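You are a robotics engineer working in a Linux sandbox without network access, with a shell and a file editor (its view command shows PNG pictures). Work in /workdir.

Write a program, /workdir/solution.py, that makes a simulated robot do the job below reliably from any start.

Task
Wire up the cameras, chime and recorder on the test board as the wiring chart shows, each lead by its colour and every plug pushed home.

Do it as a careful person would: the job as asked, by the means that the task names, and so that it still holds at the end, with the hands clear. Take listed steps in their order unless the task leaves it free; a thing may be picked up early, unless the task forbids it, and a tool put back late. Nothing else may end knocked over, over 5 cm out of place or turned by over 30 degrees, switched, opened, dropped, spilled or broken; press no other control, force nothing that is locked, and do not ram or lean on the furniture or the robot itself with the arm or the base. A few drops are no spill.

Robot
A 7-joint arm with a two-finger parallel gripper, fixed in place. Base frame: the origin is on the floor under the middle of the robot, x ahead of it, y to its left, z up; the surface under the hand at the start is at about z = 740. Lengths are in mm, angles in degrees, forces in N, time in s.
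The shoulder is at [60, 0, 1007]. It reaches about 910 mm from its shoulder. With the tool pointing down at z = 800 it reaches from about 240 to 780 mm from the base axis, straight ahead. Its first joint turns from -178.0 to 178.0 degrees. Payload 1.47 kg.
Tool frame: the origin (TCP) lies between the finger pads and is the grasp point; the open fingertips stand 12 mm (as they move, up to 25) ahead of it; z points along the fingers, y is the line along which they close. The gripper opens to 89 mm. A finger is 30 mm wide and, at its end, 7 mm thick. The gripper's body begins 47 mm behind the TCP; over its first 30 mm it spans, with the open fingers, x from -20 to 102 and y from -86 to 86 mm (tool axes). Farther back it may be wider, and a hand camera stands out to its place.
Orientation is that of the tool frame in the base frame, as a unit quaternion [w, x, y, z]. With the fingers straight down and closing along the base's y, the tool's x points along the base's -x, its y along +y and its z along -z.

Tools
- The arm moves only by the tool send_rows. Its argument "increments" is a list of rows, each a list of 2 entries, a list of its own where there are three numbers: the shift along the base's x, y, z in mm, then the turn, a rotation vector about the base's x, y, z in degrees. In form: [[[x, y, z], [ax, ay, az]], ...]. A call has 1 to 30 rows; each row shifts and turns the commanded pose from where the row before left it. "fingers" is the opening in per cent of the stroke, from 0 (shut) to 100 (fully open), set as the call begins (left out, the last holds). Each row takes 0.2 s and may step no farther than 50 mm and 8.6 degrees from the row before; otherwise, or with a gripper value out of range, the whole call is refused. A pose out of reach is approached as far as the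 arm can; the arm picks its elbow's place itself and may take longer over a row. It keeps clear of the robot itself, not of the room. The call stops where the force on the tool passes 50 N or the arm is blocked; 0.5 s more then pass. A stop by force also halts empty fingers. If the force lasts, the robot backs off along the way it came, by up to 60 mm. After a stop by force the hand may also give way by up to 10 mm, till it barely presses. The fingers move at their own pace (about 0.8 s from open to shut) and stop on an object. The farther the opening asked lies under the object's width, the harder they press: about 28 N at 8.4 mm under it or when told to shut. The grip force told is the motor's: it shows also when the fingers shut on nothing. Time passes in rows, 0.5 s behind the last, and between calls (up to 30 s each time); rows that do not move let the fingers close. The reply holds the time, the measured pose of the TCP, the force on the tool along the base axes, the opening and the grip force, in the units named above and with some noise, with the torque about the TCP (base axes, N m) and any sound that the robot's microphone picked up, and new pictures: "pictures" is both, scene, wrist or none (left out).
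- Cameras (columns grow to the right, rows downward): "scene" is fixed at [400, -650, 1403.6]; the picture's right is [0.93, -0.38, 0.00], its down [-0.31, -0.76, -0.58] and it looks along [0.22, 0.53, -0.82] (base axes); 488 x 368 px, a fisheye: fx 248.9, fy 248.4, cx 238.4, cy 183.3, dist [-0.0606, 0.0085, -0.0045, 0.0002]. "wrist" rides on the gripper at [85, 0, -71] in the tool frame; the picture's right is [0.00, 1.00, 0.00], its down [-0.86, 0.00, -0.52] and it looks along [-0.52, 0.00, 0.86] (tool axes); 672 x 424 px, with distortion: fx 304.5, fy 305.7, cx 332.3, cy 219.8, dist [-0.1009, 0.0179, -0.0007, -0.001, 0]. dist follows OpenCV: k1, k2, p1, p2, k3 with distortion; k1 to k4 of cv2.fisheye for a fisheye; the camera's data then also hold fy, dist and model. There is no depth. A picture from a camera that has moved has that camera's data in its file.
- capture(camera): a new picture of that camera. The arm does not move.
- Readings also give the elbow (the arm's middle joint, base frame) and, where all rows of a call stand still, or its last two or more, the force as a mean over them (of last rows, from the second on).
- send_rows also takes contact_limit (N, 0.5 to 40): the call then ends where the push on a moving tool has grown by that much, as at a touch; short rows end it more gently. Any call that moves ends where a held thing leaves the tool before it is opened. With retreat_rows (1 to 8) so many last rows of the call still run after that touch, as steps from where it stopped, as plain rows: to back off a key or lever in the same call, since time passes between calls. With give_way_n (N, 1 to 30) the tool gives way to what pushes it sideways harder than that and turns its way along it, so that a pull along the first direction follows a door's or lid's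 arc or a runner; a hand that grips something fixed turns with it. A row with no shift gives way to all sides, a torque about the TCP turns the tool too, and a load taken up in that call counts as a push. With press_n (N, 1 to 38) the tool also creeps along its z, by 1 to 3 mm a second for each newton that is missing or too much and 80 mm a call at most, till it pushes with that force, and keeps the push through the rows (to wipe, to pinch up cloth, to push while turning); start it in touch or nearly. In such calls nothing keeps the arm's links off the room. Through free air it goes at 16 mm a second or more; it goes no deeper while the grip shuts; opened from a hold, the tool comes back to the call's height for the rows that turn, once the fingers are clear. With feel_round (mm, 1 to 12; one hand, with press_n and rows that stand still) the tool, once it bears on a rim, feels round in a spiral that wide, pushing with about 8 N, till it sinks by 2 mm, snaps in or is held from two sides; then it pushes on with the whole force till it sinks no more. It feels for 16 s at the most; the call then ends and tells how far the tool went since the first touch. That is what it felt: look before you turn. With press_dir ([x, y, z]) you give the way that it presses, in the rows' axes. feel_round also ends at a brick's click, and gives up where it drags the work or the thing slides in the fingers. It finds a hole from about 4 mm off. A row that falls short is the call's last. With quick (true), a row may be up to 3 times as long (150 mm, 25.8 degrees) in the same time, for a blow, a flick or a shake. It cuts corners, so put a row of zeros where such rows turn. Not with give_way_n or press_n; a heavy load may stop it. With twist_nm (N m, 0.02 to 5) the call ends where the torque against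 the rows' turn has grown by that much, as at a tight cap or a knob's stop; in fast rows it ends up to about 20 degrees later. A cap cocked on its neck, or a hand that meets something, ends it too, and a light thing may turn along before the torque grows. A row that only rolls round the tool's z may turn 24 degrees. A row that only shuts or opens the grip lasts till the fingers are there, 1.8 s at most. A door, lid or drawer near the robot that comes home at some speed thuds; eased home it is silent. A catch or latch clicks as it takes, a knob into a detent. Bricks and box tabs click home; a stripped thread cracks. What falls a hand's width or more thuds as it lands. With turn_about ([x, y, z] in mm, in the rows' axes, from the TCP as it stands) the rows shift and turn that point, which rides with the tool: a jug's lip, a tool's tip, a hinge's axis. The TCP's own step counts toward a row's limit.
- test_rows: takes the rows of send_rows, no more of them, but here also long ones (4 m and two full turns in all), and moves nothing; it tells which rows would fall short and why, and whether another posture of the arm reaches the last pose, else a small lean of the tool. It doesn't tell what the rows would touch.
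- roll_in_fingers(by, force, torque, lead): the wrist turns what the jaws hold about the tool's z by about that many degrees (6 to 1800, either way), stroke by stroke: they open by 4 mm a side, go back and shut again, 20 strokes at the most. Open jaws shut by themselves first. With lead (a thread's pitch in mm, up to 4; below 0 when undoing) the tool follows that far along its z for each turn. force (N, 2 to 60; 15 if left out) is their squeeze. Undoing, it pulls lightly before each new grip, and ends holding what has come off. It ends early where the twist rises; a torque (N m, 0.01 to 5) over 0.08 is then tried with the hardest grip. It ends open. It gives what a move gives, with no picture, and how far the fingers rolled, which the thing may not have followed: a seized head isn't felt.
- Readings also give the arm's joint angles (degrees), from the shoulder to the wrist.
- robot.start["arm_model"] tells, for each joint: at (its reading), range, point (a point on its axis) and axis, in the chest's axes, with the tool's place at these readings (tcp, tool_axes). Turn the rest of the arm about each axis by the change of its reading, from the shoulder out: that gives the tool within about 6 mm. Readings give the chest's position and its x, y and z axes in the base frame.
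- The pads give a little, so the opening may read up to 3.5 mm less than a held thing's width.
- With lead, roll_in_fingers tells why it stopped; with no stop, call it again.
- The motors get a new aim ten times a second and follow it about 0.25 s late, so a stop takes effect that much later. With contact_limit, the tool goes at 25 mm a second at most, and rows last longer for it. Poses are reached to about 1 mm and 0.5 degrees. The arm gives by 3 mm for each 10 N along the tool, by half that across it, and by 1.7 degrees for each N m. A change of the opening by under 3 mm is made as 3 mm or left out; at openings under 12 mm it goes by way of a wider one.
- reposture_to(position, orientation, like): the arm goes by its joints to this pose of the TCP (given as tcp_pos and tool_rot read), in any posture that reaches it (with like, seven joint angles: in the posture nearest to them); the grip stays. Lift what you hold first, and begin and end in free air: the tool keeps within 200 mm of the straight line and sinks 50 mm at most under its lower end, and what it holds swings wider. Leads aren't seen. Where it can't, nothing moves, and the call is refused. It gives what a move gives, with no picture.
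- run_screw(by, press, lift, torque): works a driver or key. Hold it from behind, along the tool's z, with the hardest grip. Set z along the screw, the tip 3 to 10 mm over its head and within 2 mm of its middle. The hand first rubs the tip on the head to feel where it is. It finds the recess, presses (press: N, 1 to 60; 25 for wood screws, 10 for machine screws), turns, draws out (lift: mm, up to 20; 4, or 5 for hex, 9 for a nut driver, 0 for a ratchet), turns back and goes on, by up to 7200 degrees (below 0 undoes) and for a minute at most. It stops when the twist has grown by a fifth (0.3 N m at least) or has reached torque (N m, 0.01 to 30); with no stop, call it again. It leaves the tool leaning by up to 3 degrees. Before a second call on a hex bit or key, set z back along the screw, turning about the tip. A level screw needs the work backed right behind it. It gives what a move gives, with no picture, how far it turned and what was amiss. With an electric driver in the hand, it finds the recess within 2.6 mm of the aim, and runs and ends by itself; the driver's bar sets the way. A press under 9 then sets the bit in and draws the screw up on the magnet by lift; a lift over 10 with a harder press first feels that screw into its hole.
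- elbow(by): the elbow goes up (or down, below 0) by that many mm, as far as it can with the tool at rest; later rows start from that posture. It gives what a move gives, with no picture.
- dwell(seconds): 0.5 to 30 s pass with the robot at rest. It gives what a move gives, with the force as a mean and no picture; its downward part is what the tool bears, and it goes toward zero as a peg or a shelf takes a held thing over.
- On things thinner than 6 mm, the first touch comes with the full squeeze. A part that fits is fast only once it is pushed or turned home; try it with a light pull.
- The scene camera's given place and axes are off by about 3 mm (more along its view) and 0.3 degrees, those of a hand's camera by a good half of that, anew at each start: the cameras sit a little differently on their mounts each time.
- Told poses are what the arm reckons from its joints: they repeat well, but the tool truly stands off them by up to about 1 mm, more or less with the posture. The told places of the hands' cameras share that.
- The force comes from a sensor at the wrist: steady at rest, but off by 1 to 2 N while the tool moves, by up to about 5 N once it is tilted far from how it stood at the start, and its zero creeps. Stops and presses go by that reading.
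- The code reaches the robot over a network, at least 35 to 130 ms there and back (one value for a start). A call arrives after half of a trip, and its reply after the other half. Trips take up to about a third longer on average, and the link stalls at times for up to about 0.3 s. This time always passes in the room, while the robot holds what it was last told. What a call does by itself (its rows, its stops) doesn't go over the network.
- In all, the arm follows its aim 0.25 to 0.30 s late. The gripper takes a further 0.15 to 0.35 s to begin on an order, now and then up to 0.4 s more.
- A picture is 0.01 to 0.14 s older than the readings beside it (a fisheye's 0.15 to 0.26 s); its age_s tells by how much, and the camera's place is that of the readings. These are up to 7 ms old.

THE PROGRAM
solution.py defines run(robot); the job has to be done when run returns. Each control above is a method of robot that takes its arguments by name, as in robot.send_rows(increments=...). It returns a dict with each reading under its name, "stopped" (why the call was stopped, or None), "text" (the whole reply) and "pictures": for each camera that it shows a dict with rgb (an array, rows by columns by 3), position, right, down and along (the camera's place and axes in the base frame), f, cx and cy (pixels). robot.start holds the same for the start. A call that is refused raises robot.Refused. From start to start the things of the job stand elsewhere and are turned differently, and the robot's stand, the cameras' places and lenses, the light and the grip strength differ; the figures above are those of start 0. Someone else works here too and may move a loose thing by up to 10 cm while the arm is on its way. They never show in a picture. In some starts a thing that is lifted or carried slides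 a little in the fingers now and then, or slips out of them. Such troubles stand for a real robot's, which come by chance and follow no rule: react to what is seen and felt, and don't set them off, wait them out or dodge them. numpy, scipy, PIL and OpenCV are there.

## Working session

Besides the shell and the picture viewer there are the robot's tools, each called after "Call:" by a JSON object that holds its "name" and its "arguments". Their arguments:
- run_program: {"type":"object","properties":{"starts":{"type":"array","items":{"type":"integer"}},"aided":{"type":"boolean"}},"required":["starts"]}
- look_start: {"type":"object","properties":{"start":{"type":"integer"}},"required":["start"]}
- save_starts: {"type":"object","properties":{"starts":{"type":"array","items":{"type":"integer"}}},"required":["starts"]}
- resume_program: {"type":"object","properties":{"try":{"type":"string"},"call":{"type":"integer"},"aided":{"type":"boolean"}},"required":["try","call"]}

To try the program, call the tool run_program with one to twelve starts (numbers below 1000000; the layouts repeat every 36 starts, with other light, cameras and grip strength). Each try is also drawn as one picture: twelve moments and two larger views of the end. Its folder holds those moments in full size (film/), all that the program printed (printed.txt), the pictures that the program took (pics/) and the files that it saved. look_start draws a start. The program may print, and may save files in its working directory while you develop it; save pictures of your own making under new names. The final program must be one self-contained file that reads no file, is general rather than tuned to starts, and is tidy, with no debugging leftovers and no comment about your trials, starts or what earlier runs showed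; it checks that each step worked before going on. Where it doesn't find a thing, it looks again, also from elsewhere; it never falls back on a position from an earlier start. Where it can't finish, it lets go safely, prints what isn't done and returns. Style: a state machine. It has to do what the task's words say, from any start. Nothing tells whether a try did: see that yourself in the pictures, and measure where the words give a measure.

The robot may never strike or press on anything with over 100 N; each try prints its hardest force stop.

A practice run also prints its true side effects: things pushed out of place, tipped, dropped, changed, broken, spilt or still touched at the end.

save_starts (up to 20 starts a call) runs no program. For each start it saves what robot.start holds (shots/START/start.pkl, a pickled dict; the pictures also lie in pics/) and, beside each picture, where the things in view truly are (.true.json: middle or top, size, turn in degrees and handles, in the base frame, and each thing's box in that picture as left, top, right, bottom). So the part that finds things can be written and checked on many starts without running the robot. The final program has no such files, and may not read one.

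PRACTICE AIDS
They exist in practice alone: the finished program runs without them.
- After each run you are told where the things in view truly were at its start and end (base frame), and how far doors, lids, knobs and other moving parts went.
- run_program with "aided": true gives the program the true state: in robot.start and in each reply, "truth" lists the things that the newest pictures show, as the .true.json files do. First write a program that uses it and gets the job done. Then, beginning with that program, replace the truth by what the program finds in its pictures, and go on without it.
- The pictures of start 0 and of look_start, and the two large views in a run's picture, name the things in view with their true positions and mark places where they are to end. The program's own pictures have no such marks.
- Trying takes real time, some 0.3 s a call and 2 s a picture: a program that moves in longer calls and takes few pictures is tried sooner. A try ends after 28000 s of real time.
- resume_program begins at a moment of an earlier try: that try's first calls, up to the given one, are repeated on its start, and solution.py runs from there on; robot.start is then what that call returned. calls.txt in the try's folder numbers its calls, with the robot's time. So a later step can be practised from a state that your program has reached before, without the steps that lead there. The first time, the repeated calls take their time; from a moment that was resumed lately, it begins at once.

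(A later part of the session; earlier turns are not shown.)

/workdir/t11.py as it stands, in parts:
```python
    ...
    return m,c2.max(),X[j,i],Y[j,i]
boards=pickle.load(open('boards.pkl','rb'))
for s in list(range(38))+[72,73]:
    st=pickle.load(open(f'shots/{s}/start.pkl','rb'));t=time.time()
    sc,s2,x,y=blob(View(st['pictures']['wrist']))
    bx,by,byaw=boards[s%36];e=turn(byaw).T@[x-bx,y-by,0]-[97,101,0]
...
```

```bash
cd /workdir; mkdir -p src; cat > src/a_head.py <<'E'
"""Wire up the test board: five coloured leads, ten plugs, as the wiring chart shows.

Board frame (mm): origin on the board's top, under the line of the sockets; u runs along that
line to the right, v into the sockets, z up.  The hand's attitude is given as a heading (where
the tool's x, and so a held plug's tip, points; 90 = into the sockets), a tilt and a roll.
"""
from collections import namedtuple
from enum import Enum, auto

import cv2
import numpy as np
from scipy.optimize import least_squares, minimize
from scipy.spatial.transform import Rotation

# ---------------------------------------------------------------- the parts

Kind = namedtuple("Kind", "name width height nose body boot nose_width")
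USB = Kind("USB", 16.0, 9.0, 9.0, 26.0, 8.0, 12.0)
SMALL = Kind("small USB", 13.0, 8.0, 6.5, 24.0, 8.0, 8.0)
ROUND = Kind("round", 11.0, 11.0, 9.5, 26.5, 8.0, 5.5)
NETWORK = Kind("network", 14.0, 12.0, 13.0, 24.0, 8.0, 11.5)

Socket = namedtuple("Socket", "name u kind hole")
SOCKETS = (
    Socket("peephole camera", -308.8, SMALL, (9.5, 4.0)),
    Socket("chime", -203.8, SMALL, (9.5, 4.0)),
    Socket("charger A", -103.8, USB, (13.0, 5.6)),
    Socket("charger B", -66.8, USB, (13.0, 5.6)),
    Socket("charger C", -29.9, USB, (13.0, 5.6)),
    Socket("recorder DC", 51.0, ROUND, (6.5, 6.5)),
    Socket("recorder CAM A", 99.0, NETWORK, (12.6, 9.0)),
    Socket("recorder CAM B", 143.05, NETWORK, (12.6, 9.0)),
    Socket("turret camera", 235.5, NETWORK, (12.6, 9.0)),
    Socket("bullet camera", 323.1, NETWORK, (12.6, 9.0)),
)
SOCKET_Z = 38.05
BOARD_Z = 748.0                          # rough height of the board's top in the base frame
BOX_Z = 62.0                             # top of the charger and the recorder
CHARGER = (-127.5, -6.0, 0.0, 80.0)      # u from, u to, v from, v to
RECORDER = (27.5, 167.0, 0.0, 80.0)

FINGERTIP = 25.0                         # from the TCP to the edge of the nearly shut fingers
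PAD = 15.0                               # half a finger's width
TILT = 12.0                              # lifts the hand camera over the devices
CAMERA = np.array([85.0, 0.0, -71.0 - FINGERTIP])   # from the fingertips, tool axes
UP = np.array([0.0, 0.0, 1.0])
STILL = (np.zeros(3), np.zeros(3))


def about_z(degrees):
    return Rotation.from_euler("z", degrees, degrees=True).as_matrix()


def way(heading):
    return about_z(heading)[:, 0]


def attitude(heading, tilt, roll=0.0):
    """The tool's axes: fingers down, tipped toward the heading by tilt, rolled about it."""
    lean = Rotation.from_euler("ZXY", [heading, roll, -tilt], degrees=True).as_matrix()
    return lean @ np.diag([1.0, -1.0, -1.0])


def nearest_turn(angle, reference):
    return reference + (angle - reference + 180.0) % 360.0 - 180.0


def peak(scores):
    """The highest score, its (column, row) to a fraction of a cell, and whether it is inside."""
    _, top, _, (i, j) = cv2.minMaxLoc(scores)
    if not (0 < i < scores.shape[1] - 1 and 0 < j < scores.shape[0] - 1):
        return top, np.array([i, j], float), False
    offsets = [(a - c) / (2 * min(a - 2 * b + c, -1e-9))
               for a, b, c in (scores[j, i - 1:i + 2], scores[j - 1:j + 2, i])]
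    return top, np.array([i, j]) + offsets, True


E
cat > src/b_view.py <<'E'
# ---------------------------------------------------------------- pictures

class View:
    """A picture of the hand camera, with the camera's place in the base frame."""

    def __init__(self, picture):
        self.rgb = np.asarray(picture["rgb"])[..., :3].astype(np.float32)
        self.told_place = np.array(picture["position"], float)
        self.told_axes = np.array([picture["right"], picture["down"], picture["along"]], float).T
        self.lens = (picture["f"], picture["fy"], picture["cx"], picture["cy"], *picture["dist"][:4])
        self.correct(np.zeros(6))

    def correct(self, mount):
        """Allow for how the camera sits on its mount: a shift and a turn in its own axes."""
        self.place = self.told_place + self.told_axes @ mount[:3]
        self.axes = self.told_axes @ Rotation.from_rotvec(mount[3:], degrees=True).as_matrix()

    def project(self, points):
        fx, fy, cx, cy, k1, k2, p1, p2 = self.lens
        q = (points - self.place) @ self.axes
        depth = np.maximum(q[..., 2], 1.0)
        x, y = q[..., 0] / depth, q[..., 1] / depth
        r2 = np.minimum(x * x + y * y, 4.0)
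        gain = 1 + k1 * r2 + k2 * r2 * r2
        return np.stack([fx * (x * gain + 2 * p1 * x * y + p2 * (r2 + 2 * x * x)) + cx,
                         fy * (y * gain + p1 * (r2 + 2 * y * y) + 2 * p2 * x * y) + cy], -1)

    def sample(self, points):
        """The colours at a grid of points, and which of the points are in the picture."""
        pixels = self.project(points).astype(np.float32)
        rows, columns = self.rgb.shape[:2]
        seen = ((pixels >= 0) & (pixels <= [columns - 1, rows - 1])).all(-1)
        colours = cv2.remap(self.rgb, pixels, None, cv2.INTER_CUBIC, borderMode=cv2.BORDER_REPLICATE)
        return np.clip(colours, 0, 255), seen

    def aim(self, z):
        """Where the middle of the picture meets a level plane."""
        return self.place + self.axes[:, 2] * (z - self.place[2]) / self.axes[2, 2]


def grid(middle, across, down, half_across, half_down, step):
    """Points of a plane about its middle, as rows and columns."""
    n, m = int(round(half_across / step)), int(round(half_down / step))
    a, b = np.meshgrid(np.arange(-n, n + 1) * step, np.arange(-m, m + 1) * step)
    return middle + a[..., None] * across + b[..., None] * down


def disc(size):
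    return cv2.getStructuringElement(cv2.MORPH_ELLIPSE, (size, size))


def blueness(colours):
    return np.log((colours[..., 2] + 10) / (colours[..., 0] + 10))


E
cat > src/c_board.py <<'E'
# ---------------------------------------------------------------- the board

class Board:
    """Where the board and its sockets are, and how the hand camera sits, from all sightings."""

    def __init__(self, origin, yaw):
        self.origin, self.yaw = np.array(origin, float), float(yaw)
        self.mount = np.zeros(6)
        self.forget()

    def forget(self):
        self.sightings = []
        self.offsets = np.zeros((len(SOCKETS), 3))

    @property
    def axes(self):
        return about_z(self.yaw)

    def to_base(self, points):
        return self.origin + np.asarray(points, float) @ self.axes.T

    def from_base(self, points):
        return (np.asarray(points, float) - self.origin) @ self.axes

    def socket(self, index):
        return self.offsets[index] + [SOCKETS[index].u, 0.0, SOCKET_Z]

    def find_hole(self, view, index, reach):
        """The middle of a socket's hole, within reach mm of where it should be, or None."""
        step, rim = 0.25, 2.5
        width, height = SOCKETS[index].hole
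        middle = self.to_base(self.socket(index))
        across, inward, up = self.axes.T
        ray = middle - view.place
        if ray @ inward < 0.35 * np.linalg.norm(ray) or np.linalg.norm(ray) > 330:
            return None
        plan = grid(np.zeros(2), np.array([1, 0]), np.array([0, 1]), width / 2 + rim, height / 2 + rim, step)
        if not view.sample(middle + plan[..., :1] * across + plan[..., 1:] * up)[1].all():
            return None
        if SOCKETS[index].kind is ROUND:
            outside = np.linalg.norm(plan, axis=-1) - width / 2
        else:
            outside = (np.abs(plan) - [width / 2, height / 2]).max(-1)
        face, _ = view.sample(grid(middle, across, up, width / 2 + rim + reach, height / 2 + rim + reach, step))
        scores = cv2.matchTemplate(face.mean(-1), np.tanh(outside / 0.7).astype(np.float32), cv2.TM_CCOEFF_NORMED)
        score, cell, inside = peak(scores)
        if score < 0.83 or not inside:
            return None
        du, dz = (cell - (np.array(scores.shape[::-1]) - 1) / 2) * step
        return middle + du * across + dz * up

    def sight(self, view, reach):
        """The holes that a picture shows, as (picture, socket, pixel)."""
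        view.correct(self.mount)
        holes = ((index, self.find_hole(view, index, reach)) for index in range(len(SOCKETS)))
        return [(view, index, view.project(hole)) for index, hole in holes if hole is not None]

    def adjust(self):
        """Fit the board's pose, the sockets and the camera's mount to the sightings."""
        views = list(dict.fromkeys(view for view, _, _ in self.sightings))
        groups = [[(index, pixel) for seen, index, pixel in self.sightings if seen is view] for view in views]

        def take(x):
            self.origin, self.yaw, self.mount, self.offsets = x[:3], x[3], x[4:10], x[10:].reshape(-1, 3)

        def misses(x):
            take(x)
            holes = self.to_base([self.socket(index) for index in range(len(SOCKETS))])
            found = []
            for view, group in zip(views, groups):
                view.correct(self.mount)
                found.append(view.project(holes[[index for index, _ in group]]) - [pixel for _, pixel in group])
            return np.concatenate(found)

        def costs(x):
            return np.concatenate([misses(x).ravel() / 0.4, x[4:7] / 1.5, x[7:10] / 0.2, x[10:] / 0.35])

        x = np.concatenate([self.origin, [self.yaw], self.mount, self.offsets.ravel()])
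        x = least_squares(costs, x, loss="soft_l1", f_scale=2.0, x_scale="jac", max_nfev=30).x
        return np.linalg.norm(misses(x), axis=1)


def find_recorder(view):
    """The middle and the long side's yaw of the widest pale blue patch, and how blue it is."""
    step = 2.5
    points = grid(view.aim(BOARD_Z + BOX_Z), np.array([1, 0, 0]), np.array([0, 1, 0]), 600, 600, step)
    colours, seen = view.sample(points)
    colours = cv2.GaussianBlur(colours, (0, 0), 1.0)
    blue = blueness(colours)
    blue[~seen | (colours.max(-1) < 50) | (blue > 0.75)] = -1
    _, top, _, (i, j) = cv2.minMaxLoc(cv2.blur(cv2.erode(blue, disc(13)), (3, 3)))
    alike = (blue > top - 0.15).astype(np.uint8)
    _, labels = cv2.connectedComponents(cv2.morphologyEx(alike, cv2.MORPH_OPEN, disc(9)))
    patch = points[labels == labels[j, i]] if labels[j, i] else points[j, i][None]
    middle, (a, b), angle = cv2.minAreaRect(patch[:, :2].astype(np.float32))
    return np.array([*middle, BOARD_Z + BOX_Z]), angle if a > b else angle + 90, top


def find_board(view):
    """The board, by the outlines of the recorder's and the charger's tops, or None."""
    middle, yaw, _ = find_recorder(view)
    rim, outward = [], []
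    for u0, u1, v0, v1 in (RECORDER, CHARGER):
        corners = np.array([[u0, v0], [u1, v0], [u1, v1], [u0, v1], [u0, v0]])
        for a, b in zip(corners, corners[1:]):
            rim.append(np.linspace(a, b, 22)[1:-1])
            outward.append([np.array([b[1] - a[1], a[0] - b[0]]) / np.linalg.norm(b - a)])
    rim, outward = np.array(rim), np.array(outward)

    def steps(pose, gap):
        """How much the colour changes across each of the eight edges."""
        sides = []
        for shift in (-gap, gap):
            flat = (rim + shift * outward) @ about_z(pose[2])[:2, :2].T + pose[:2]
            sides.append(np.log(view.sample(np.dstack([flat, np.full(flat.shape[:2], middle[2])]))[0] + 10))
        return np.minimum(np.linalg.norm(sides[0] - sides[1], axis=-1), 0.6).mean(1)

    fits = []
    for turned in (yaw, yaw + 180):
        own = [(RECORDER[0] + RECORDER[1]) / 2, (RECORDER[2] + RECORDER[3]) / 2, 0]
        pose = np.array([*(middle - about_z(turned) @ own)[:2], turned])
        for gap in (10.0, 4.0, 2.0):
            simplex = pose + np.vstack([np.zeros(3), np.diag([gap, gap, gap / 3])])
            pose = minimize(lambda p: -steps(p, gap).sum(), pose, method="Nelder-Mead",
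                            options={"initial_simplex": simplex, "xatol": 0.1, "fatol": 1e-3}).x
        fits.append((np.sort(steps(pose, 3.0))[2:].mean(), tuple(pose)))
    contrast, (x, y, yaw) = max(fits)
    return Board([x, y, BOARD_Z], nearest_turn(yaw, 0.0)) if contrast > 0.4 else None


E
cat > t12.py <<'E'
import pickle,time
exec(open('src/a_head.py').read()+open('src/b_view.py').read()+open('src/c_board.py').read().replace('    contrast, (x, y, yaw)','    print(np.round([f[0] for f in fits],2),end=" ")\n    contrast, (x, y, yaw)'))
boards=pickle.load(open('boards.pkl','rb'))
print(attitude(180,12).round(2),attitude(180,25,-35).round(2))
for s in list(range(38))+[72,73]:
    st=pickle.load(open(f'shots/{s}/start.pkl','rb'));t=time.time()
    b=find_board(View(st['pictures']['wrist']))
    bx,by,byaw=boards[s%36]
    if b is None: print(s,None,end=' | ' if s%3<2 else '\n');continue
    e=about_z(byaw).T@(b.origin-[bx,by,748])-[0,61.1,0]
    print(s,e[:2].round(),round(b.yaw-byaw,1),round(time.time()-t,1),end=' | ' if s%3<2 else '\n')
E
python t12.py
```

```text
[[-0.98  0.   -0.21]
 [ 0.    1.    0.  ]
 [ 0.21 -0.   -0.98]] [[-0.91  0.   -0.42]
 [-0.24  0.82  0.52]
 [ 0.35  0.57 -0.74]]
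[0.59 0.6 ] 0 [-1.  1.] 0.4 0.2 | [0.59 0.6 ] 1 [3. 2.] -0.5 0.2 | [0.59 0.6 ] 2 [-2. -3.] 0.5 0.2
[0.39 0.58] 3 [ 4. -4.] -0.4 0.2 | [0.56 0.6 ] 4 [ 3. -5.] -0.0 0.2 | [0.56 0.58] 5 [ 3. -1.] 0.2 0.2
[0.49 0.6 ] 6 [ 1. -7.] 0.1 0.2 | [0.59 0.6 ] 7 [-1.  3.] -0.4 0.2 | [0.59 0.6 ] 8 [-3. -5.] 0.6 0.2
[0.49 0.6 ] 9 [ 2. -0.] -0.2 0.2 | [0.28 0.37] 10 None | [0.58 0.6 ] 11 [0. 3.] -0.5 0.2
[0.53 0.6 ] 12 [-2. -4.] -0.2 0.2 | [0.33 0.56] 13 [-2. -5.] 0.7 0.2 | [0.47 0.31] 14 [194.  70.] 177.0 0.3
[0.58 0.6 ] 15 [ 2. -0.] -0.2 0.2 | [0.57 0.6 ] 16 [-2. -5.] 0.6 0.2 | [0.31 0.42] 17 [ 27. 101.] -85.5 0.3
[0.55 0.6 ] 18 [-1.  0.] -0.6 0.1 | [0.4 0.6] 19 [-1. -0.] 0.4 0.2 | [0.39 0.35] 20 None
[0.59 0.6 ] 21 [2. 3.] 0.5 0.2 | [0.31 0.29] 22 None | [0.58 0.6 ] 23 [0. 2.] -0.3 0.2
[0.5  0.36] 24 [193.  79.] 179.6 0.2 | [0.58 0.6 ] 25 [ 1. -1.] 0.2 0.2 | [0.46 0.6 ] 26 [0. 3.] 0.1 0.2
[0.58 0.6 ] 27 [ 0. -1.] -0.4 0.2 | [0.49 0.59] 28 [-2. -5.] -0.0 0.2 | [0.58 0.6 ] 29 [-1. -3.] -0.3 0.2
[0.59 0.6 ] 30 [-2.  3.] -0.1 0.2 | [0.29 0.37] 31 None | [0.58 0.6 ] 32 [-0. -0.] -0.2 0.2
[0.58 0.6 ] 33 [2. 2.] -0.3 0.2 | [0.33 0.43] 34 [  2. -26.] 2.9 0.2 | [0.58 0.6 ] 35 [-2. -2.] -0.3 0.2
[0.55 0.6 ] 36 [-3. -5.] 0.5 0.2 | [0.56 0.6 ] 37 [-3. -1.] -0.4 0.2 | [0.58 0.6 ] 72 [1. 1.] 0.3 0.2 | [0.57 0.6 ] 73 [ 2. -2.] -0.8 0.2 | 
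```

```bash
cd /workdir; python - <<'E'
s=open('src/c_board.py').read()
i=s.index('    fits = []');
s=s[:i]+'''    yaw = nearest_turn(2 * yaw, 2 * (np.degrees(np.arctan2(middle[1], middle[0])) - 90)) / 2   # faces the robot
    own = [(RECORDER[0] + RECORDER[1]) / 2, (RECORDER[2] + RECORDER[3]) / 2, 0]
    pose = np.array([*(middle - about_z(yaw) @ own)[:2], yaw])
    for gap in (10.0, 4.0, 2.0):
        simplex = pose + np.vstack([np.zeros(3), np.diag([gap, gap, gap / 3])])
        pose = minimize(lambda p: -steps(p, gap).sum(), pose, method="Nelder-Mead",
                        options={"initial_simplex": simplex, "xatol": 0.1, "fatol": 1e-3}).x
    if np.sort(steps(pose, 3.0))[2:].mean() < 0.5:
        return None
    return Board([pose[0], pose[1], BOARD_Z], pose[2])


'''
open('src/c_board.py','w').write(s)
E
cat > src/f_arm.py <<'E'
# ---------------------------------------------------------------- the arm

class Arm:
    """Moves the edge of the fingertips in the board's frame and keeps the last reply."""

    def __init__(self, robot):
        self.robot, self.reply = robot, robot.start
        self.board = Board([0.0, 0.0, BOARD_Z], 0.0)
        self.heard = ""

    @property
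    def axes(self):
        w, x, y, z = self.reply["tool_rot"]
        return self.board.axes.T @ Rotation.from_quat([x, y, z, w]).as_matrix()

    @property
    def tip(self):
        return self.board.from_base(self.reply["tcp_pos"]) + FINGERTIP * self.axes[:, 2]

    @property
    def angles(self):
        """Heading, tilt and roll; the joints tell which whole turn the heading is in."""
        lean = Rotation.from_matrix(self.axes @ np.diag([1.0, -1.0, -1.0]))
        heading, roll, pitch = lean.as_euler("ZXY", degrees=True)
        joints = self.reply["joint angles"]
        wound = joints[0] + joints[2] - joints[4] - joints[6] - self.board.yaw
        return np.array([nearest_turn(heading, wound), -pitch, roll])

    @property
    def width(self):
        return self.reply["gripper_width"]

    def increments(self, rows):
        return [[(self.board.axes @ part).tolist() for part in row] for row in rows]

    def send(self, rows, look=False, **options):
        """Run rows of (shift, turn); tells whether they ran to their end."""
        for key in ("press_dir", "turn_about"):
            if key in options:
                options[key] = (self.board.axes @ options[key]).tolist()
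        if look:
            options["pictures"] = "wrist"
        self.reply = self.robot.send_rows(increments=self.increments(rows), **options)
        self.heard = self.reply["text"].partition("heard")[2].split("\n")[0]
        return not self.reply["stopped"]

    def path(self, stops, step):
        """Rows that lead through the stops, each a place of the fingertips and its angles."""
        rows, tip, angles, axes = [], self.tip, self.angles, self.axes
        tcp = tip - FINGERTIP * axes[:, 2]
        for goal, goal_angles in stops:
            shift = np.asarray(goal, float) - tip
            turn = np.append(goal_angles, 0.0)[:3] - angles
            count = 1 + int(max(np.linalg.norm(shift) / step, np.linalg.norm(turn) / 7.0))
            for _ in range(count):
                tip, angles = tip + shift / count, angles + turn / count
                new_axes = attitude(*angles)
                new_tcp = tip - FINGERTIP * new_axes[:, 2]
                rows.append((new_tcp - tcp, Rotation.from_matrix(new_axes @ axes.T).as_rotvec(degrees=True)))
                tcp, axes = new_tcp, new_axes
        return rows

    def move(self, *stops, step=40.0, look=False, **options):
        rows = self.path(stops, step) + [STILL] * (look and "contact_limit" not in options)
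        while len(rows) > 30:
            if not self.send(rows[:30], **options):
                return False
            rows = rows[30:]
        return self.send(rows, look=look, **options)

    def slide(self, shift, step, **options):
        """A straight move without a turn."""
        count = int(np.ceil(np.linalg.norm(shift) / step))
        return self.send([(np.asarray(shift, float) / count, np.zeros(3))] * count, **options)

    def fingers(self, opening, look=False):
        self.send([STILL] * 2, fingers=opening, look=look)

    def reaches(self, *stops):
        reply = self.robot.test_rows(increments=self.increments(self.path(stops, 1e3)[:30]))
        print("TEST", reply.keys() if isinstance(reply, dict) else type(reply), reply["text"][:300])
        return "short" not in reply["text"]

    def view(self):
        """The picture of the last reply, or a new one."""
        pictures = self.reply.get("pictures") or {}
        if "wrist" not in pictures:
            pictures = self.robot.capture(camera="wrist")["pictures"]
        view = View(pictures["wrist"])
        view.correct(self.board.mount)
        return view


def under_camera(spot, heading, tilt, height):
    """The stop that has the fingertips at this height and the camera right over the spot."""
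    tip = np.append(spot[:2] - (attitude(heading, tilt) @ CAMERA)[:2], height)
    return tip, (heading, tilt)


E
cat > src/dev.py <<'E'


# ======== DEV ========
import pickle, sys
np.set_printoptions(precision=2, suppress=True, linewidth=200)
class Spy:
    def __init__(s, robot):
        s.rb, s.start, s.Refused, s.log, s.n, s.job = robot, robot.start, robot.Refused, [], 0, None
        s.note('start', robot.start, {})
    def note(s, name, r, kw):
        f = sys._getframe(2); tag = []
        while f and f.f_code.co_name != 'run':
            if f.f_code.co_name not in ('send', 'move', 'slide', 'call', 'fingers', 'view'): tag.append(f'{f.f_code.co_name}:{f.f_lineno}')
            f = f.f_back
        e = {k: v for k, v in r.items() if k not in ('pictures', 'arm_model')}
        e.update(n=s.n, call=name, tag=tag, kw={k: v for k, v in kw.items() if k != 'increments'}, pic=list((r.get('pictures') or {})))
        if s.job is not None and getattr(s.job, 'arm', None):
            b = s.job.arm.board; e['board'] = (b.origin.copy(), b.yaw, b.mount.copy(), b.offsets.copy())
            e['lead'] = getattr(s.job, 'devname', None)
            if 'tcp_pos' in r:
                w, x, y, z = r['tool_rot']; R = b.axes.T @ Rotation.from_quat([x, y, z, w]).as_matrix()
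                h, ro, p = Rotation.from_matrix(R @ np.diag([1., -1, -1])).as_euler('ZXY', degrees=True)
                extra = [l[:70] for l in r['text'].split('\n') if l and not l.startswith(('time', 'tcp_pos', 'tool_rot', 'wrist_', 'gripper_w', 'grip_f', 'joint', 'elbow', 'chest', 'mean', 'pictur'))]
                print(f"#{s.n} t{r['time']:.0f} {tag[0] if tag else ''} F{np.round(b.from_base(r['tcp_pos']) + 25 * R[:, 2], 1).tolist()} A{np.round([h % 360, -p, ro], 1).tolist()} w{r['gripper_width']} f{np.round(b.axes.T @ r['wrist_force']).astype(int).tolist()} j{np.round(r['joint angles'][3:]).astype(int).tolist()}{' PIC' if e['pic'] else ''}", *extra)
        s.log.append(e); s.n += 1
        if e['pic']: s.dump()
    def dump(s): pickle.dump(s.log, open('log.pkl', 'wb'))
    def __getattr__(s, name):
        def call(**kw):
            r = getattr(s.rb, name)(**kw); s.note(name, r, kw); return r
        return call
def run(robot):
    spy = Spy(robot); job = Job(spy); spy.job = job
    try: job.run()
    finally: spy.dump()
E
cat > src/g_aided.py <<'E'
class Job:
    def __init__(self, robot):
        self.robot=robot;self.arm=Arm(robot)
    def run(self):
        arm=self.arm
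        middle,_,_=find_recorder(arm.view())
        az=np.degrees(np.arctan2(middle[1],middle[0]))
        arm.move(under_camera(middle-120*way(az),az,31,370),look=True,fingers=0)
        board=find_board(arm.view());print('board',board.origin,board.yaw);arm.board=board
        arm.move(([60,-110,250],(180,25,-35)),look=True)
        s,c=np.sin(np.radians(12)),np.cos(np.radians(12))
        A=(90,12);floor=[]
        for u,f in ((-50,22),(323,20),(-204,22)):
            arm.move(([u,-40,70],A),([u,-40,11],A))
            arm.slide([0,0,-15],2.5,contact_limit=3)
            floor.append(board.to_base(arm.tip-[0,0,15*s-0.55]))
            arm.move(([u,-28,18],A))
            arm.slide([0,50,0],5,contact_limit=f)
            arm.move((arm.tip+[0,-25,0],A),(arm.tip+[0,-35,50],A))
            if u==-50: board.origin=board.to_base([0,arm.tip[1]+35+14,0])
        print('floor',np.array(floor))
        for u,h in ((-205,0),(35,0),(245,0),(235,180),(20,180),(-225,180)):
            arm.move(([u,-120,70],(h,12)),look=True)
            new=board.sight(arm.view(),10);print([n[1] for n in new]);board.sightings+=new
        m=board.adjust();print('BA',board.origin,board.yaw,board.mount,np.sort(m)[[len(m)//2,-2,-1]])
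        fl=np.array(sorted(board.from_base(floor).tolist()));print(fl)
        for name,u0,v0,si in (('red usb',-82,-115,4),('red round',-82,-155,5),('black usb',-331,-75,3),('black small',-331,-115,0),('white usb',-331,-155,2),('white small',-331,-195,1),
            ('blue',165,-75,9),('blue',220,-115,6),('yellow',165,-155,8),('yellow',165,-195,7)):
          for attempt in range(3):
            self.devname=(name,si);kind=SOCKETS[si].kind;print('=====',name,SOCKETS[si].name)
            tilt=12
            if si in (0,9):
                while tilt<22 and not arm.reaches(([SOCKETS[si].u,0,38],(90,tilt))): tilt+=2
                if tilt==22: tilt=12
            s,c=np.sin(np.radians(tilt)),np.cos(np.radians(tilt))
            def truth():
                C=[(board.from_base(t['centre']),t) for t in arm.reply['truth'] if name in t['name'] and 'plug' in t['name']]
                C=[cc for cc in C if cc[0][2]<20]
                if not C: return None,None
                q,t=min(C,key=lambda cc:np.linalg.norm(cc[0][:2]-[u0,v0]));print('truth',q,t.get('yaw'),t.get('tilt'))
                return q,(t['yaw']+90-board.yaw-90)%180+90
            def held():
                for t in arm.reply['truth']:
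                    if name in t['name'] and 'plug' in t['name']:
                        q=board.from_base(t['centre'])
                        if np.linalg.norm(q-arm.tip)<60: print('  in hand',attitude(arm.angles[0],0).T@(q-arm.tip),round((t['yaw']+90-board.yaw-arm.angles[0]+90)%180-90),t.get('tilt'))
            spot,head=np.array([u0,v0,0.]),180
            for k in range(3):
                arm.move((arm.tip*[1,0,0]+[0,min(arm.tip[1],-60),90],arm.angles),under_camera(spot,head,tilt,70 if k==0 else 45),look=True,fingers=32)
                board.sightings+=board.sight(arm.view(),3)
                q,h=truth()
                if q is None:
                    arm.move(under_camera(np.array([u0/2,-130,0]),180,20,350),look=True);q,h=truth()
                    if q is None: return
                done=k and np.linalg.norm((q-spot)[:2])<10
                spot,head=q,h
                if done: break
            m=board.adjust();print('BA',board.origin,board.yaw,board.mount,board.offsets[si],np.sort(m)[[len(m)//2,-2,-1]])
            d=way(head);A=(head,tilt);L=kind.nose+kind.body+kind.boot
            back=3+15*c
            F=q+d*(L/2-kind.nose-back);F[2]=15*s+np.interp(F[0],fl[:,0],fl[:,2])
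            arm.move((F+[0,0,35],A),(F+[0,0,18],A),look=True);truth()
            arm.move((F+[0,0,6],A))
            arm.slide([0,0,-10],2.5,contact_limit=3);z0=arm.tip[2]-0.35
            print('touch above floor',z0-F[2])
            arm.slide([0,0,1.0],1)
            arm.fingers(0,look=True);held()
            rise=arm.tip[2]-z0
            G=board.socket(si)+[0,-back,0];G[2]=np.interp(G[0],fl[:,0],fl[:,2])+15*s+SOCKET_Z-kind.height/2+rise
            print('rise',rise,'goal',G)
            w=arm.width
            arm.move((arm.tip+[0,0,45],A),step=15,look=True);held()
            A=(90,tilt)
            arm.move(([G[0],-80,G[2]+10],A),step=25,look=True);held()
            if arm.width<w-3:
                print('LOST');arm.move((arm.tip+[0,-30,60],A),look=True,fingers=32);continue
            arm.move((G+[0,-kind.nose-12,0],A),(G+[0,-kind.nose-3,0],A),step=15)
            arm.move((G+[0,-kind.nose-3,0],A))
            arm.slide([0,12,0],3,contact_limit=6);print('depth',arm.tip[1]-G[1]+kind.nose)
            if arm.tip[1]-G[1]+kind.nose<1:
                arm.send([STILL]*3,press_n=10,press_dir=np.array([0,1.,0]),feel_round=3,turn_about=25*arm.axes[:,2]+[0,back+kind.nose,0])
            arm.slide([0,24,0],3,contact_limit=24);print('short by',G[1]-arm.tip[1],arm.heard,'off',(arm.tip-G)[[0,2]])
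            arm.fingers(30)
            arm.move((arm.tip+[0,-5,40],A),under_camera(np.array([G[0],-25,0]),90,12,75),look=True);held()
            break
        arm.move(under_camera(np.array([0,-90,0]),90,31,300),look=True)
E
cat > build.sh <<'E'
cd /workdir; cat "$@" > solution.py; python -c "import ast;ast.parse(open('solution.py').read())"
E
sh build.sh src/a_head.py src/b_view.py src/c_board.py src/f_arm.py src/g_aided.py src/dev.py
```

```text
(no output)
```

Call:
{"name": "run_program", "arguments": {"starts": [2], "aided": true}}

```text
start 2: the program ran to its end; ended at 372 s after 180 calls; force stops 0; side effects: none; picture: runs/010_start2/film.png
truly, at the start (base frame, mm): black lead middle [278.0, 612.0, 750.0]; black usb plug middle [214.0, 708.0, 752.0], turned 43.0 degrees; black small usb plug middle [185.0, 681.0, 752.0], turned 43.0 degrees; white lead middle [219.0, 557.0, 750.0]; white usb plug middle [155.0, 654.0, 752.0], turned 43.0 degrees; white small usb plug middle [126.0, 626.0, 752.0], turned 43.0 degrees; red lead middle [420.0, 402.0, 750.0]; red usb plug middle [356.0, 499.0, 752.0], turned 43.0 degrees; red round plug middle [327.0, 472.0, 753.0], turned 43.0 degrees; blue lead middle [620.0, 248.0, 751.0]; blue network plug middle [554.0, 347.0, 754.0], turned 43.0 degrees; blue network plug middle [525.0, 319.0, 754.0], turned 43.0 degrees; yellow lead middle [561.0, 193.0, 751.0]; yellow network plug middle [496.0, 292.0, 754.0], turned 43.0 degrees; yellow network plug middle [467.0, 264.0, 754.0], turned 43.0 degrees
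truly, at the end (base frame, mm): black lead middle [313.0, 579.0, 756.0]; black usb plug middle [454.0, 568.0, 786.0], turned -45.0 degrees; black small usb plug middle [283.0, 743.0, 752.0], turned -19.0 degrees; white lead middle [316.0, 550.0, 767.0]; white usb plug middle [428.0, 595.0, 786.0], turned -45.0 degrees; white small usb plug middle [357.0, 665.0, 786.0], turned -45.0 degrees; red lead middle [483.0, 428.0, 767.0]; red usb plug middle [480.0, 542.0, 786.0], turned -45.0 degrees; red round plug middle [537.0, 485.0, 786.0], turned -46.0 degrees; blue lead middle [624.0, 311.0, 773.0]; blue network plug middle [732.0, 295.0, 786.0], turned -45.0 degrees; blue network plug middle [573.0, 453.0, 786.0], turned -45.0 degrees; yellow lead middle [605.0, 295.0, 762.0]; yellow network plug middle [668.0, 358.0, 786.0], turned -45.0 degrees; yellow network plug middle [604.0, 422.0, 786.0], turned -45.0 degrees; test board middle [467.0, 485.0, 799.0], turned -45.0 degrees
uch as was aske
short by -0.0548907958733551 : snap off [0.71 2.2 ]
#163 t340  F[234.5, -17.3, 40.3] A[90.1, 11.2, -0.0] w26.8 f[0, 0, 0] j[78, 23, 47, -29]
#164 t341  F[233.3, -88.8, 74.8] A[90.2, 11.7, -0.0] w27.2 f[0, 0, 0] j[100, 21, 41, -31] PIC
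===== yellow recorder CAM B
#165 t345  F[228.3, -194.7, 71.0] A[180.1, 12.1, 0.4] w27.2 f[0, 0, 0] j[107, 16, 56, -123] PIC
truth [ 108.2  -194.44    5.91] 68.0 90
#166 t347  F[166.4, -169.9, 45.0] A[202.8, 12.2, -0.1] w27.2 f[0, 0, 0] j[103, 12, 57, -136] PIC
truth [ 108.2  -194.44    5.91] 68.0 90
BA [508.99 529.98 748.1 ] -44.998776273127774 [ 1.49 -0.96 -0.81  0.03 -0.    0.04] [ 0.14  0.01 -0.09] [0.36 0.61 0.63]
#167 t349  F[115.4, -191.7, 21.3] A[202.9, 11.8, -0.0] w27.2 f[0, 0, 0] j[113, 12, 49, -132] PIC
truth [ 108.18 -194.44    5.9 ] 68.0 90
#168 t350  F[116.0, -190.4, 10.0] A[202.9, 11.8, -0.0] w27.2 f[0, 0, 0] j[113, 13, 48, -133]
#169 t351  F[115.8, -190.5, 3.1] A[202.9, 11.8, -0.0] w26.8 f[0, 0, 0] j[113, 13, 47, -133] stopped in row 4: the force on the tool changed by as much as was aske
touch above floor -0.795322911229313
#170 t352  F[115.5, -190.7, 4.0] A[202.9, 11.8, -0.0] w27.2 f[0, 0, 0] j[113, 13, 47, -133]
#171 t354  F[115.4, -190.6, 4.1] A[202.9, 12.3, -0.2] w14.0 f[0, 0, 0] j[113, 13, 47, -133] PIC
  in hand [ 7.58  0.63 -1.82] 0 90
rise 1.2951122223231324 goal [143.19 -17.67  36.93]
#172 t356  F[115.7, -190.7, 49.5] A[202.9, 11.9, 0.1] w14.0 f[0, 0, 0] j[112, 12, 53, -131] PIC
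  in hand [ 7.5  -0.14 -1.36] 0 90
#173 t360  F[143.0, -80.4, 46.2] A[90.5, 11.9, -0.2] w14.0 f[0, 0, 0] j[105, 20, 35, -22] PIC
  in hand [ 8.3  -0.12 -1.67] 0 90
#174 t361  F[143.5, -33.5, 36.6] A[89.9, 11.9, 0.2] w14.0 f[1, 0, 0] j[91, 21, 39, -21]
#175 t362  F[143.4, -33.5, 36.8] A[89.9, 11.9, 0.2] w14.0 f[0, 0, 0] j[91, 21, 39, -21]
#176 t364  F[143.9, -24.2, 36.1] A[89.8, 11.9, 0.0] w14.0 f[1, 3, -2] j[89, 21, 40, -20] stopped in row 4: the force on the tool changed by as much as was aske
depth 6.511935827134909
#177 t366  F[143.6, -16.6, 36.4] A[89.7, 11.5, 0.1] w14.0 f[1, -1, -1] j[85, 20, 42, -19] heard: snap stopped in row 8: the force on the tool changed by as much as was aske
short by -1.0180597602018366 : snap off [ 0.46 -0.54]
#178 t368  F[143.3, -16.3, 37.3] A[89.7, 11.8, 0.1] w26.8 f[0, 0, 0] j[86, 20, 41, -19]
#179 t369  F[142.5, -87.7, 74.0] A[90.2, 12.2, 0.1] w26.8 f[0, 0, 0] j[106, 18, 36, -21] PIC
#180 t372  F[0.2, -113.6, 301.5] A[90.1, 31.0, -0.3] w26.8 f[0, 0, -1] j[117, -8, 37, 12] PIC
```

```bash
cd /workdir; head -75 runs/010_start2/printed.txt | cut -c1-190 | sed 's/stopped in row .*/LIM/'; grep -E "^(=====|depth|short|touch|LOST|TEST|BA|  in hand)" runs/010_start2/printed.txt | tail -n +12| cut -c1-220
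```

```text
#1 t5  F[470.0, 378.8, 369.8] A[39.2, 31.1, 0.0] w0.0 f[0, 0, -1] j[111, -5, 48, 7] PIC
board [492.81 521.18 748.  ] -46.986106508652874
#2 t9  F[59.6, -110.0, 250.5] A[179.4, 25.1, -35.3] w0.0 f[-1, 0, -1] j[125, 48, 35, -137] PIC
#3 t13  F[-49.9, -40.0, 11.6] A[90.2, 12.1, 0.4] w0.0 f[0, 0, 0] j[97, 28, 35, -4]
#4 t15  F[-50.0, -40.2, 2.6] A[90.2, 12.0, 0.2] w0.0 f[0, 0, 0] j[97, 28, 34, -4] LIM
#5 t16  F[-49.3, -27.9, 18.2] A[90.2, 12.2, 0.2] w0.0 f[0, 0, 0] j[93, 27, 37, -4]
#6 t18  F[-50.6, -3.7, 17.1] A[90.2, 11.4, 0.2] w0.0 f[0, -2, 1] j[85, 26, 42, -3] LIM
#7 t19  F[-49.5, -38.9, 67.4] A[89.6, 12.7, -0.3] w0.0 f[0, 0, -1] j[96, 22, 40, 0]
#8 t23  F[323.2, -38.8, 11.5] A[90.2, 11.9, 0.2] w0.0 f[0, 1, 0] j[82, 33, 44, -41]
#9 t24  F[323.1, -38.3, 2.8] A[90.2, 12.0, 0.2] w0.0 f[0, 0, 0] j[82, 34, 43, -41] LIM
#10 t26  F[322.5, -28.7, 17.7] A[90.2, 11.9, 0.2] w0.0 f[0, 0, 0] j[79, 32, 46, -40]
#11 t28  F[324.5, 4.8, 17.7] A[90.2, 11.5, 0.0] w0.0 f[0, -2, 1] j[66, 31, 51, -35] LIM
#12 t30  F[322.5, -29.4, 67.7] A[89.7, 12.4, -0.1] w0.0 f[0, 0, 0] j[80, 29, 49, -37]
#13 t34  F[-203.8, -39.5, 11.8] A[89.9, 12.0, -0.0] w0.0 f[0, 0, 0] j[76, 21, 45, 15]
#14 t36  F[-203.4, -39.9, 2.8] A[90.0, 11.8, 0.0] w0.0 f[0, 0, 0] j[76, 21, 44, 15] LIM
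#15 t37  F[-204.1, -27.6, 18.0] A[90.1, 12.1, 0.0] w0.0 f[0, 1, 0] j[72, 21, 47, 16]
#16 t38  F[-204.1, -13.4, 18.3] A[90.0, 11.6, -0.3] w0.0 f[1, -3, 1] j[65, 20, 50, 16] LIM
#17 t40  F[-204.4, -47.8, 67.7] A[90.1, 12.6, 0.2] w0.0 f[0, 0, 0] j[79, 18, 48, 17]
floor [[429.35 530.32 747.98]
 [692.65 265.72 748.18]
 [332.25 649.61 748.26]]
#18 t43  F[-205.3, -119.3, 70.2] A[359.8, 11.9, -0.2] w0.0 f[0, 0, 0] j[70, 26, 74, 107] PIC
[0, 1, 2]
#19 t46  F[35.6, -120.6, 70.5] A[0.1, 12.0, 0.2] w0.0 f[0, 0, 0] j[101, 24, 56, 83] PIC
[]
#20 t48  F[244.3, -119.7, 69.8] A[0.1, 12.1, 0.1] w0.0 f[0, 0, 0] j[101, 26, 51, 62] PIC
[]
#21 t54  F[235.6, -119.5, 69.6] A[180.2, 12.0, -0.3] w0.0 f[0, 0, 0] j[94, 18, 60, -120] PIC
[]
#22 t56  F[19.1, -121.6, 70.7] A[180.1, 12.0, 0.2] w0.0 f[0, 0, 0] j[104, 17, 51, -99] PIC
[3, 4, 5]
#23 t59  F[-224.1, -119.5, 69.6] A[179.9, 12.0, -0.2] w0.0 f[0, 0, 0] j[89, 14, 50, -73] PIC
[0, 1]
BA [509.06 530.   747.62] -44.96690763970687 [ 1.45 -1.19 -0.38  0.04  0.04 -0.  ] [0.04 0.06 0.08]
[[-209.62  -40.33    0.64]
 [ -56.62  -56.1     0.36]
 [ 316.66  -57.24    0.56]]
===== red usb charger C
#24 t61  F[-17.9, -114.6, 69.7] A[179.8, 11.9, -0.0] w27.9 f[0, 0, 0] j[100, 17, 52, -98] PIC
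truth [ -80.72 -117.38    4.38] 45.0 90
#25 t63  F[-18.2, -117.4, 44.9] A[179.8, 11.8, 0.1] w27.9 f[0, 0, 0] j[101, 18, 49, -98] PIC
truth [ -80.72 -117.38    4.38] 45.0 90
BA [509.06 530.09 747.75] -44.941105820573995 [ 1.12 -1.23 -0.46  0.    0.11  0.  ] [0.08 0.01 0.01] [0.29 0.56 0.61]
#26 t64  F[-75.9, -117.3, 22.0] A[180.3, 12.0, 0.1] w27.9 f[0, 0, 0] j[100, 17, 45, -93] PIC
truth [ -80.71 -117.4     4.25] 45.0 90
#27 t65  F[-74.4, -117.4, 9.7] A[180.3, 12.0, 0.1] w27.9 f[0, 0, 0] j[101, 17, 44, -94]
#28 t67  F[-74.6, -117.3, 3.6] A[180.3, 12.0, 0.1] w27.9 f[0, -1, 1] j[101, 17, 43, -94] LIM
touch above floor -0.2631602824085828
#29 t68  F[-75.7, -117.4, 4.6] A[180.3, 12.0, 0.1] w27.9 f[0, 0, 0] j[101, 17, 43, -94]
#30 t70  F[-74.7, -117.4, 5.0] A[179.8, 12.0, 0.1] w16.0 f[0, 0, 1] j[101, 17, 43, -93] PIC
  in hand [ 6.04 -0.04 -0.25] 0 89
rise 1.7503476463419205 goal [-29.82 -17.66  38.79]
#31 t71  F[-74.6, -117.6, 49.4] A[180.3, 12.0, -0.0] w16.0 f[0, 0, 0] j[100, 16, 48, -92] PIC
  in hand [ 6.81 -0.5   0.15] 1 89
#32 t75  F[-29.9, -79.7, 49.6] A[90.1, 12.2, -0.1] w16.0 f[0, 0, 0] j[105, 18, 34, -3] PIC
  in hand [ 6.76 -0.56 -0.64] 1 90
#33 t76  F[-30.1, -29.6, 38.4] A[89.8, 12.0, -0.1] w16.0 f[0, 0, 0] j[90, 20, 40, -3]
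#34 t77  F[-29.9, -29.9, 40.0] A[90.2, 12.0, -0.2] w16.0 f[0, 0, -1] j[90, 20, 40, -4]
#35 t78  F[-30.1, -28.0, 39.0] A[90.2, 12.0, -0.2] w16.0 f[0, 0, 0] j[90, 20, 40, -4] LIM
depth -1.312617126423131
#36 t96  F[-29.3, -22.2, 39.0] A[89.5, 11.9, 0.2] w16.0 f[4, -9, 5] j[88, 18, 41, -2] the tool went since the first touch: [1.9, 2.0, -0.1]
#37 t98  F[-29.4, -15.3, 36.4] A[89.7, 10.2, -0.2] w16.0 f[0, 2, -2] j[83, 17, 44, -2] heard: snap LIM
short by -2.353050416191918 : snap off [ 0.39 -2.34]
#38 t99  F[-29.5, -16.4, 36.5] A[89.6, 10.3, -0.4] w26.8 f[0, 0, 0] j[83, 17, 44, -2]
#39 t101  F[-30.4, -88.9, 75.7] A[90.2, 11.9, 0.1] w26.8 f[0, 0, 0] j[106, 14, 37, 0] PIC
===== red round recorder DC
#40 t105  F[-18.2, -154.2, 70.1] A[179.9, 11.9, -0.3] w26.8 f[0, 0, 0] j[111, 17, 48, -98] PIC
truth [ -81.46 -157.71    6.25] 44.0 90
#41 t106  F[-18.7, -158.0, 45.2] A[178.8, 12.2, 0.1] w26.8 f[0, -1, 0] j[112, 18, 44, -98] PIC
truth [ -81.46 -157.71    6.25] 44.0 90
BA [509.03 530.06 747.71] -44.949092627779414 [ 1.17 -1.19 -0.38  0.03  0.1  -0.  ] [0.07 0.01 0.12] [0.26 0.57 0.62]
#42 t108  F[-76.2, -158.4, 21.0] A[179.0, 11.8, 0.1] w26.8 f[0, 0, 0] j[111, 19, 41, -93] PIC
truth [ -81.43 -157.68    6.29] 44.0 90
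#43 t109  F[-76.4, -157.5, 9.8] A[178.9, 12.1, -0.1] w26.8 f[0, 0, 0] j[112, 20, 39, -94]
#44 t110  F[-76.7, -157.1, 3.6] A[178.7, 12.3, -0.2] w26.8 f[0, -1, 0] j[112, 20, 38, -94] LIM
touch above floor -0.3003523658034486
  in hand [ 5.42  0.24 -1.32] 0 90
  in hand [ 5.47  0.1  -0.97] 0 90
  in hand [ 5.65  0.2  -1.64] 1 84
depth 3.5774754146831356
short by -1.7642032701420085 : snap off [ 0.78 -3.06]
===== black usb charger B
BA [509.03 530.14 747.83] -44.94877986807931 [ 1.12 -1.17 -0.53  0.01  0.12 -0.02] [-0.05 -0.   -0.05] [0.29 0.57 0.59]
touch above floor -0.387729041109397
  in hand [ 5.35 -0.14 -0.36] 0 90
  in hand [ 5.46 -0.35  0.25] 1 90
  in hand [ 4.82 -0.12 -0.06] 0 90
depth 1.1566432707475833
short by -0.5584963026948344 : snap off [ 0.37 -0.26]
===== black small peephole camera
TEST dict_keys(['stopped', 'text', 'would fall short', 'truth', 'pictures']) would fall short: row 1 (row 1: the arm is stretched; short by 14.0 mm and 0.0 degrees; no clear posture reaches the last pose from here; it do
TEST dict_keys(['stopped', 'text', 'every row is in reach', 'truth', 'pictures']) every row is in reach
BA [509.07 530.   748.2 ] -44.98270240249348 [ 1.23 -0.84 -0.9   0.07  0.07  0.02] [-0.07 -0.06 -0.09] [0.28 0.62 0.63]
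touch above floor -0.783217534633692
  in hand [4.39 0.   0.93] -1 90
  in hand [3.89 0.08 1.29] -1 90
  in hand [4.33 0.39 0.83] 0 90
depth 1.6248656615905226
short by 2.8963348367311177  off [-0.79 -1.31]
===== white usb charger A
BA [509.09 529.98 748.11] -44.98725356110518 [ 1.42 -0.88 -0.83  0.06  0.03  0.03] [-0.09  0.09 -0.07] [0.3  0.61 0.64]
touch above floor -0.7672377917395767
  in hand [ 6.15 -0.39 -0.55] 0 90
  in hand [ 5.3   0.05 -0.55] 0 90
  in hand [ 5.86 -0.28 -0.04] 0 90
depth 1.776244955783124
short by -0.8014917336756362 : snap off [ 0.43 -0.91]
===== white small chime
BA [509.1  529.97 748.07] -44.988757656097036 [ 1.44 -0.9  -0.79  0.06  0.02  0.03] [-0.14  0.02 -0.01] [0.31 0.61 0.64]
touch above floor -0.752808623786029
  in hand [ 5.42 -0.36  0.43] 0 90
  in hand [5.33 0.19 0.34] 0 90
  in hand [ 5.18 -0.27  0.16] 0 90
depth 0.671414056999236
short by -3.4119063088913997 : snap off [ 0.58 -1.44]
===== blue bullet camera
TEST dict_keys(['stopped', 'text', 'every row is in reach', 'truth', 'pictures']) every row is in reach
BA [509.06 530.06 747.82] -44.98549662894804 [ 1.46 -0.93 -0.66  0.06  0.01  0.02] [0. 0. 0.] [0.31 0.62 0.62]
touch above floor -0.4292681798273841
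  in hand [ 7.42  0.27 -1.56] 0 90
  in hand [  8.1  -40.04  -1.56] 0 90
  in hand [ 7.91  0.12 -1.81] 0 90
  in hand [  7.88 -39.48  43.19] 0 90
  in hand [ 7.89  0.33 -1.77] 1 89
depth 6.376811499118002
short by -1.04309698760677 : snap off [ 1.1 -0.5]
===== blue recorder CAM A
BA [508.98 530.01 748.01] -45.00015477520076 [ 1.49 -0.98 -0.71  0.03  0.01  0.02] [ 0.09 -0.05  0.06] [0.32 0.57 0.62]
touch above floor -0.646999196738856
  in hand [ 8.06 -0.21 -1.35] -1 91
  in hand [ 8.49  0.05 -1.46] 0 90
  in hand [ 7.48  0.   -1.54] 1 91
depth 6.130475127691145
short by -0.9598899149812716 : snap off [ 0.59 -1.01]
===== yellow turret camera
BA [508.98 530.   748.09] -44.99904698616728 [ 1.49 -0.98 -0.78  0.03  0.    0.02] [-2.14 -0.    0.08] [0.35 0.59 0.63]
touch above floor 2.4345144468695943
  in hand [9.36 0.41 1.42] 0 90
  in hand [10.41  0.37  1.95] 0 90
  in hand [10.15  0.15  1.16] 1 90
depth -1.1179915745512758
short by -0.0548907958733551 : snap off [0.71 2.2 ]
===== yellow recorder CAM B
BA [508.99 529.98 748.1 ] -44.998776273127774 [ 1.49 -0.96 -0.81  0.03 -0.    0.04] [ 0.14  0.01 -0.09] [0.36 0.61 0.63]
touch above floor -0.795322911229313
  in hand [ 7.58  0.63 -1.82] 0 90
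  in hand [ 7.5  -0.14 -1.36] 0 90
  in hand [ 8.3  -0.12 -1.67] 0 90
depth 6.511935827134909
short by -1.0180597602018366 : snap off [ 0.46 -0.54]
```

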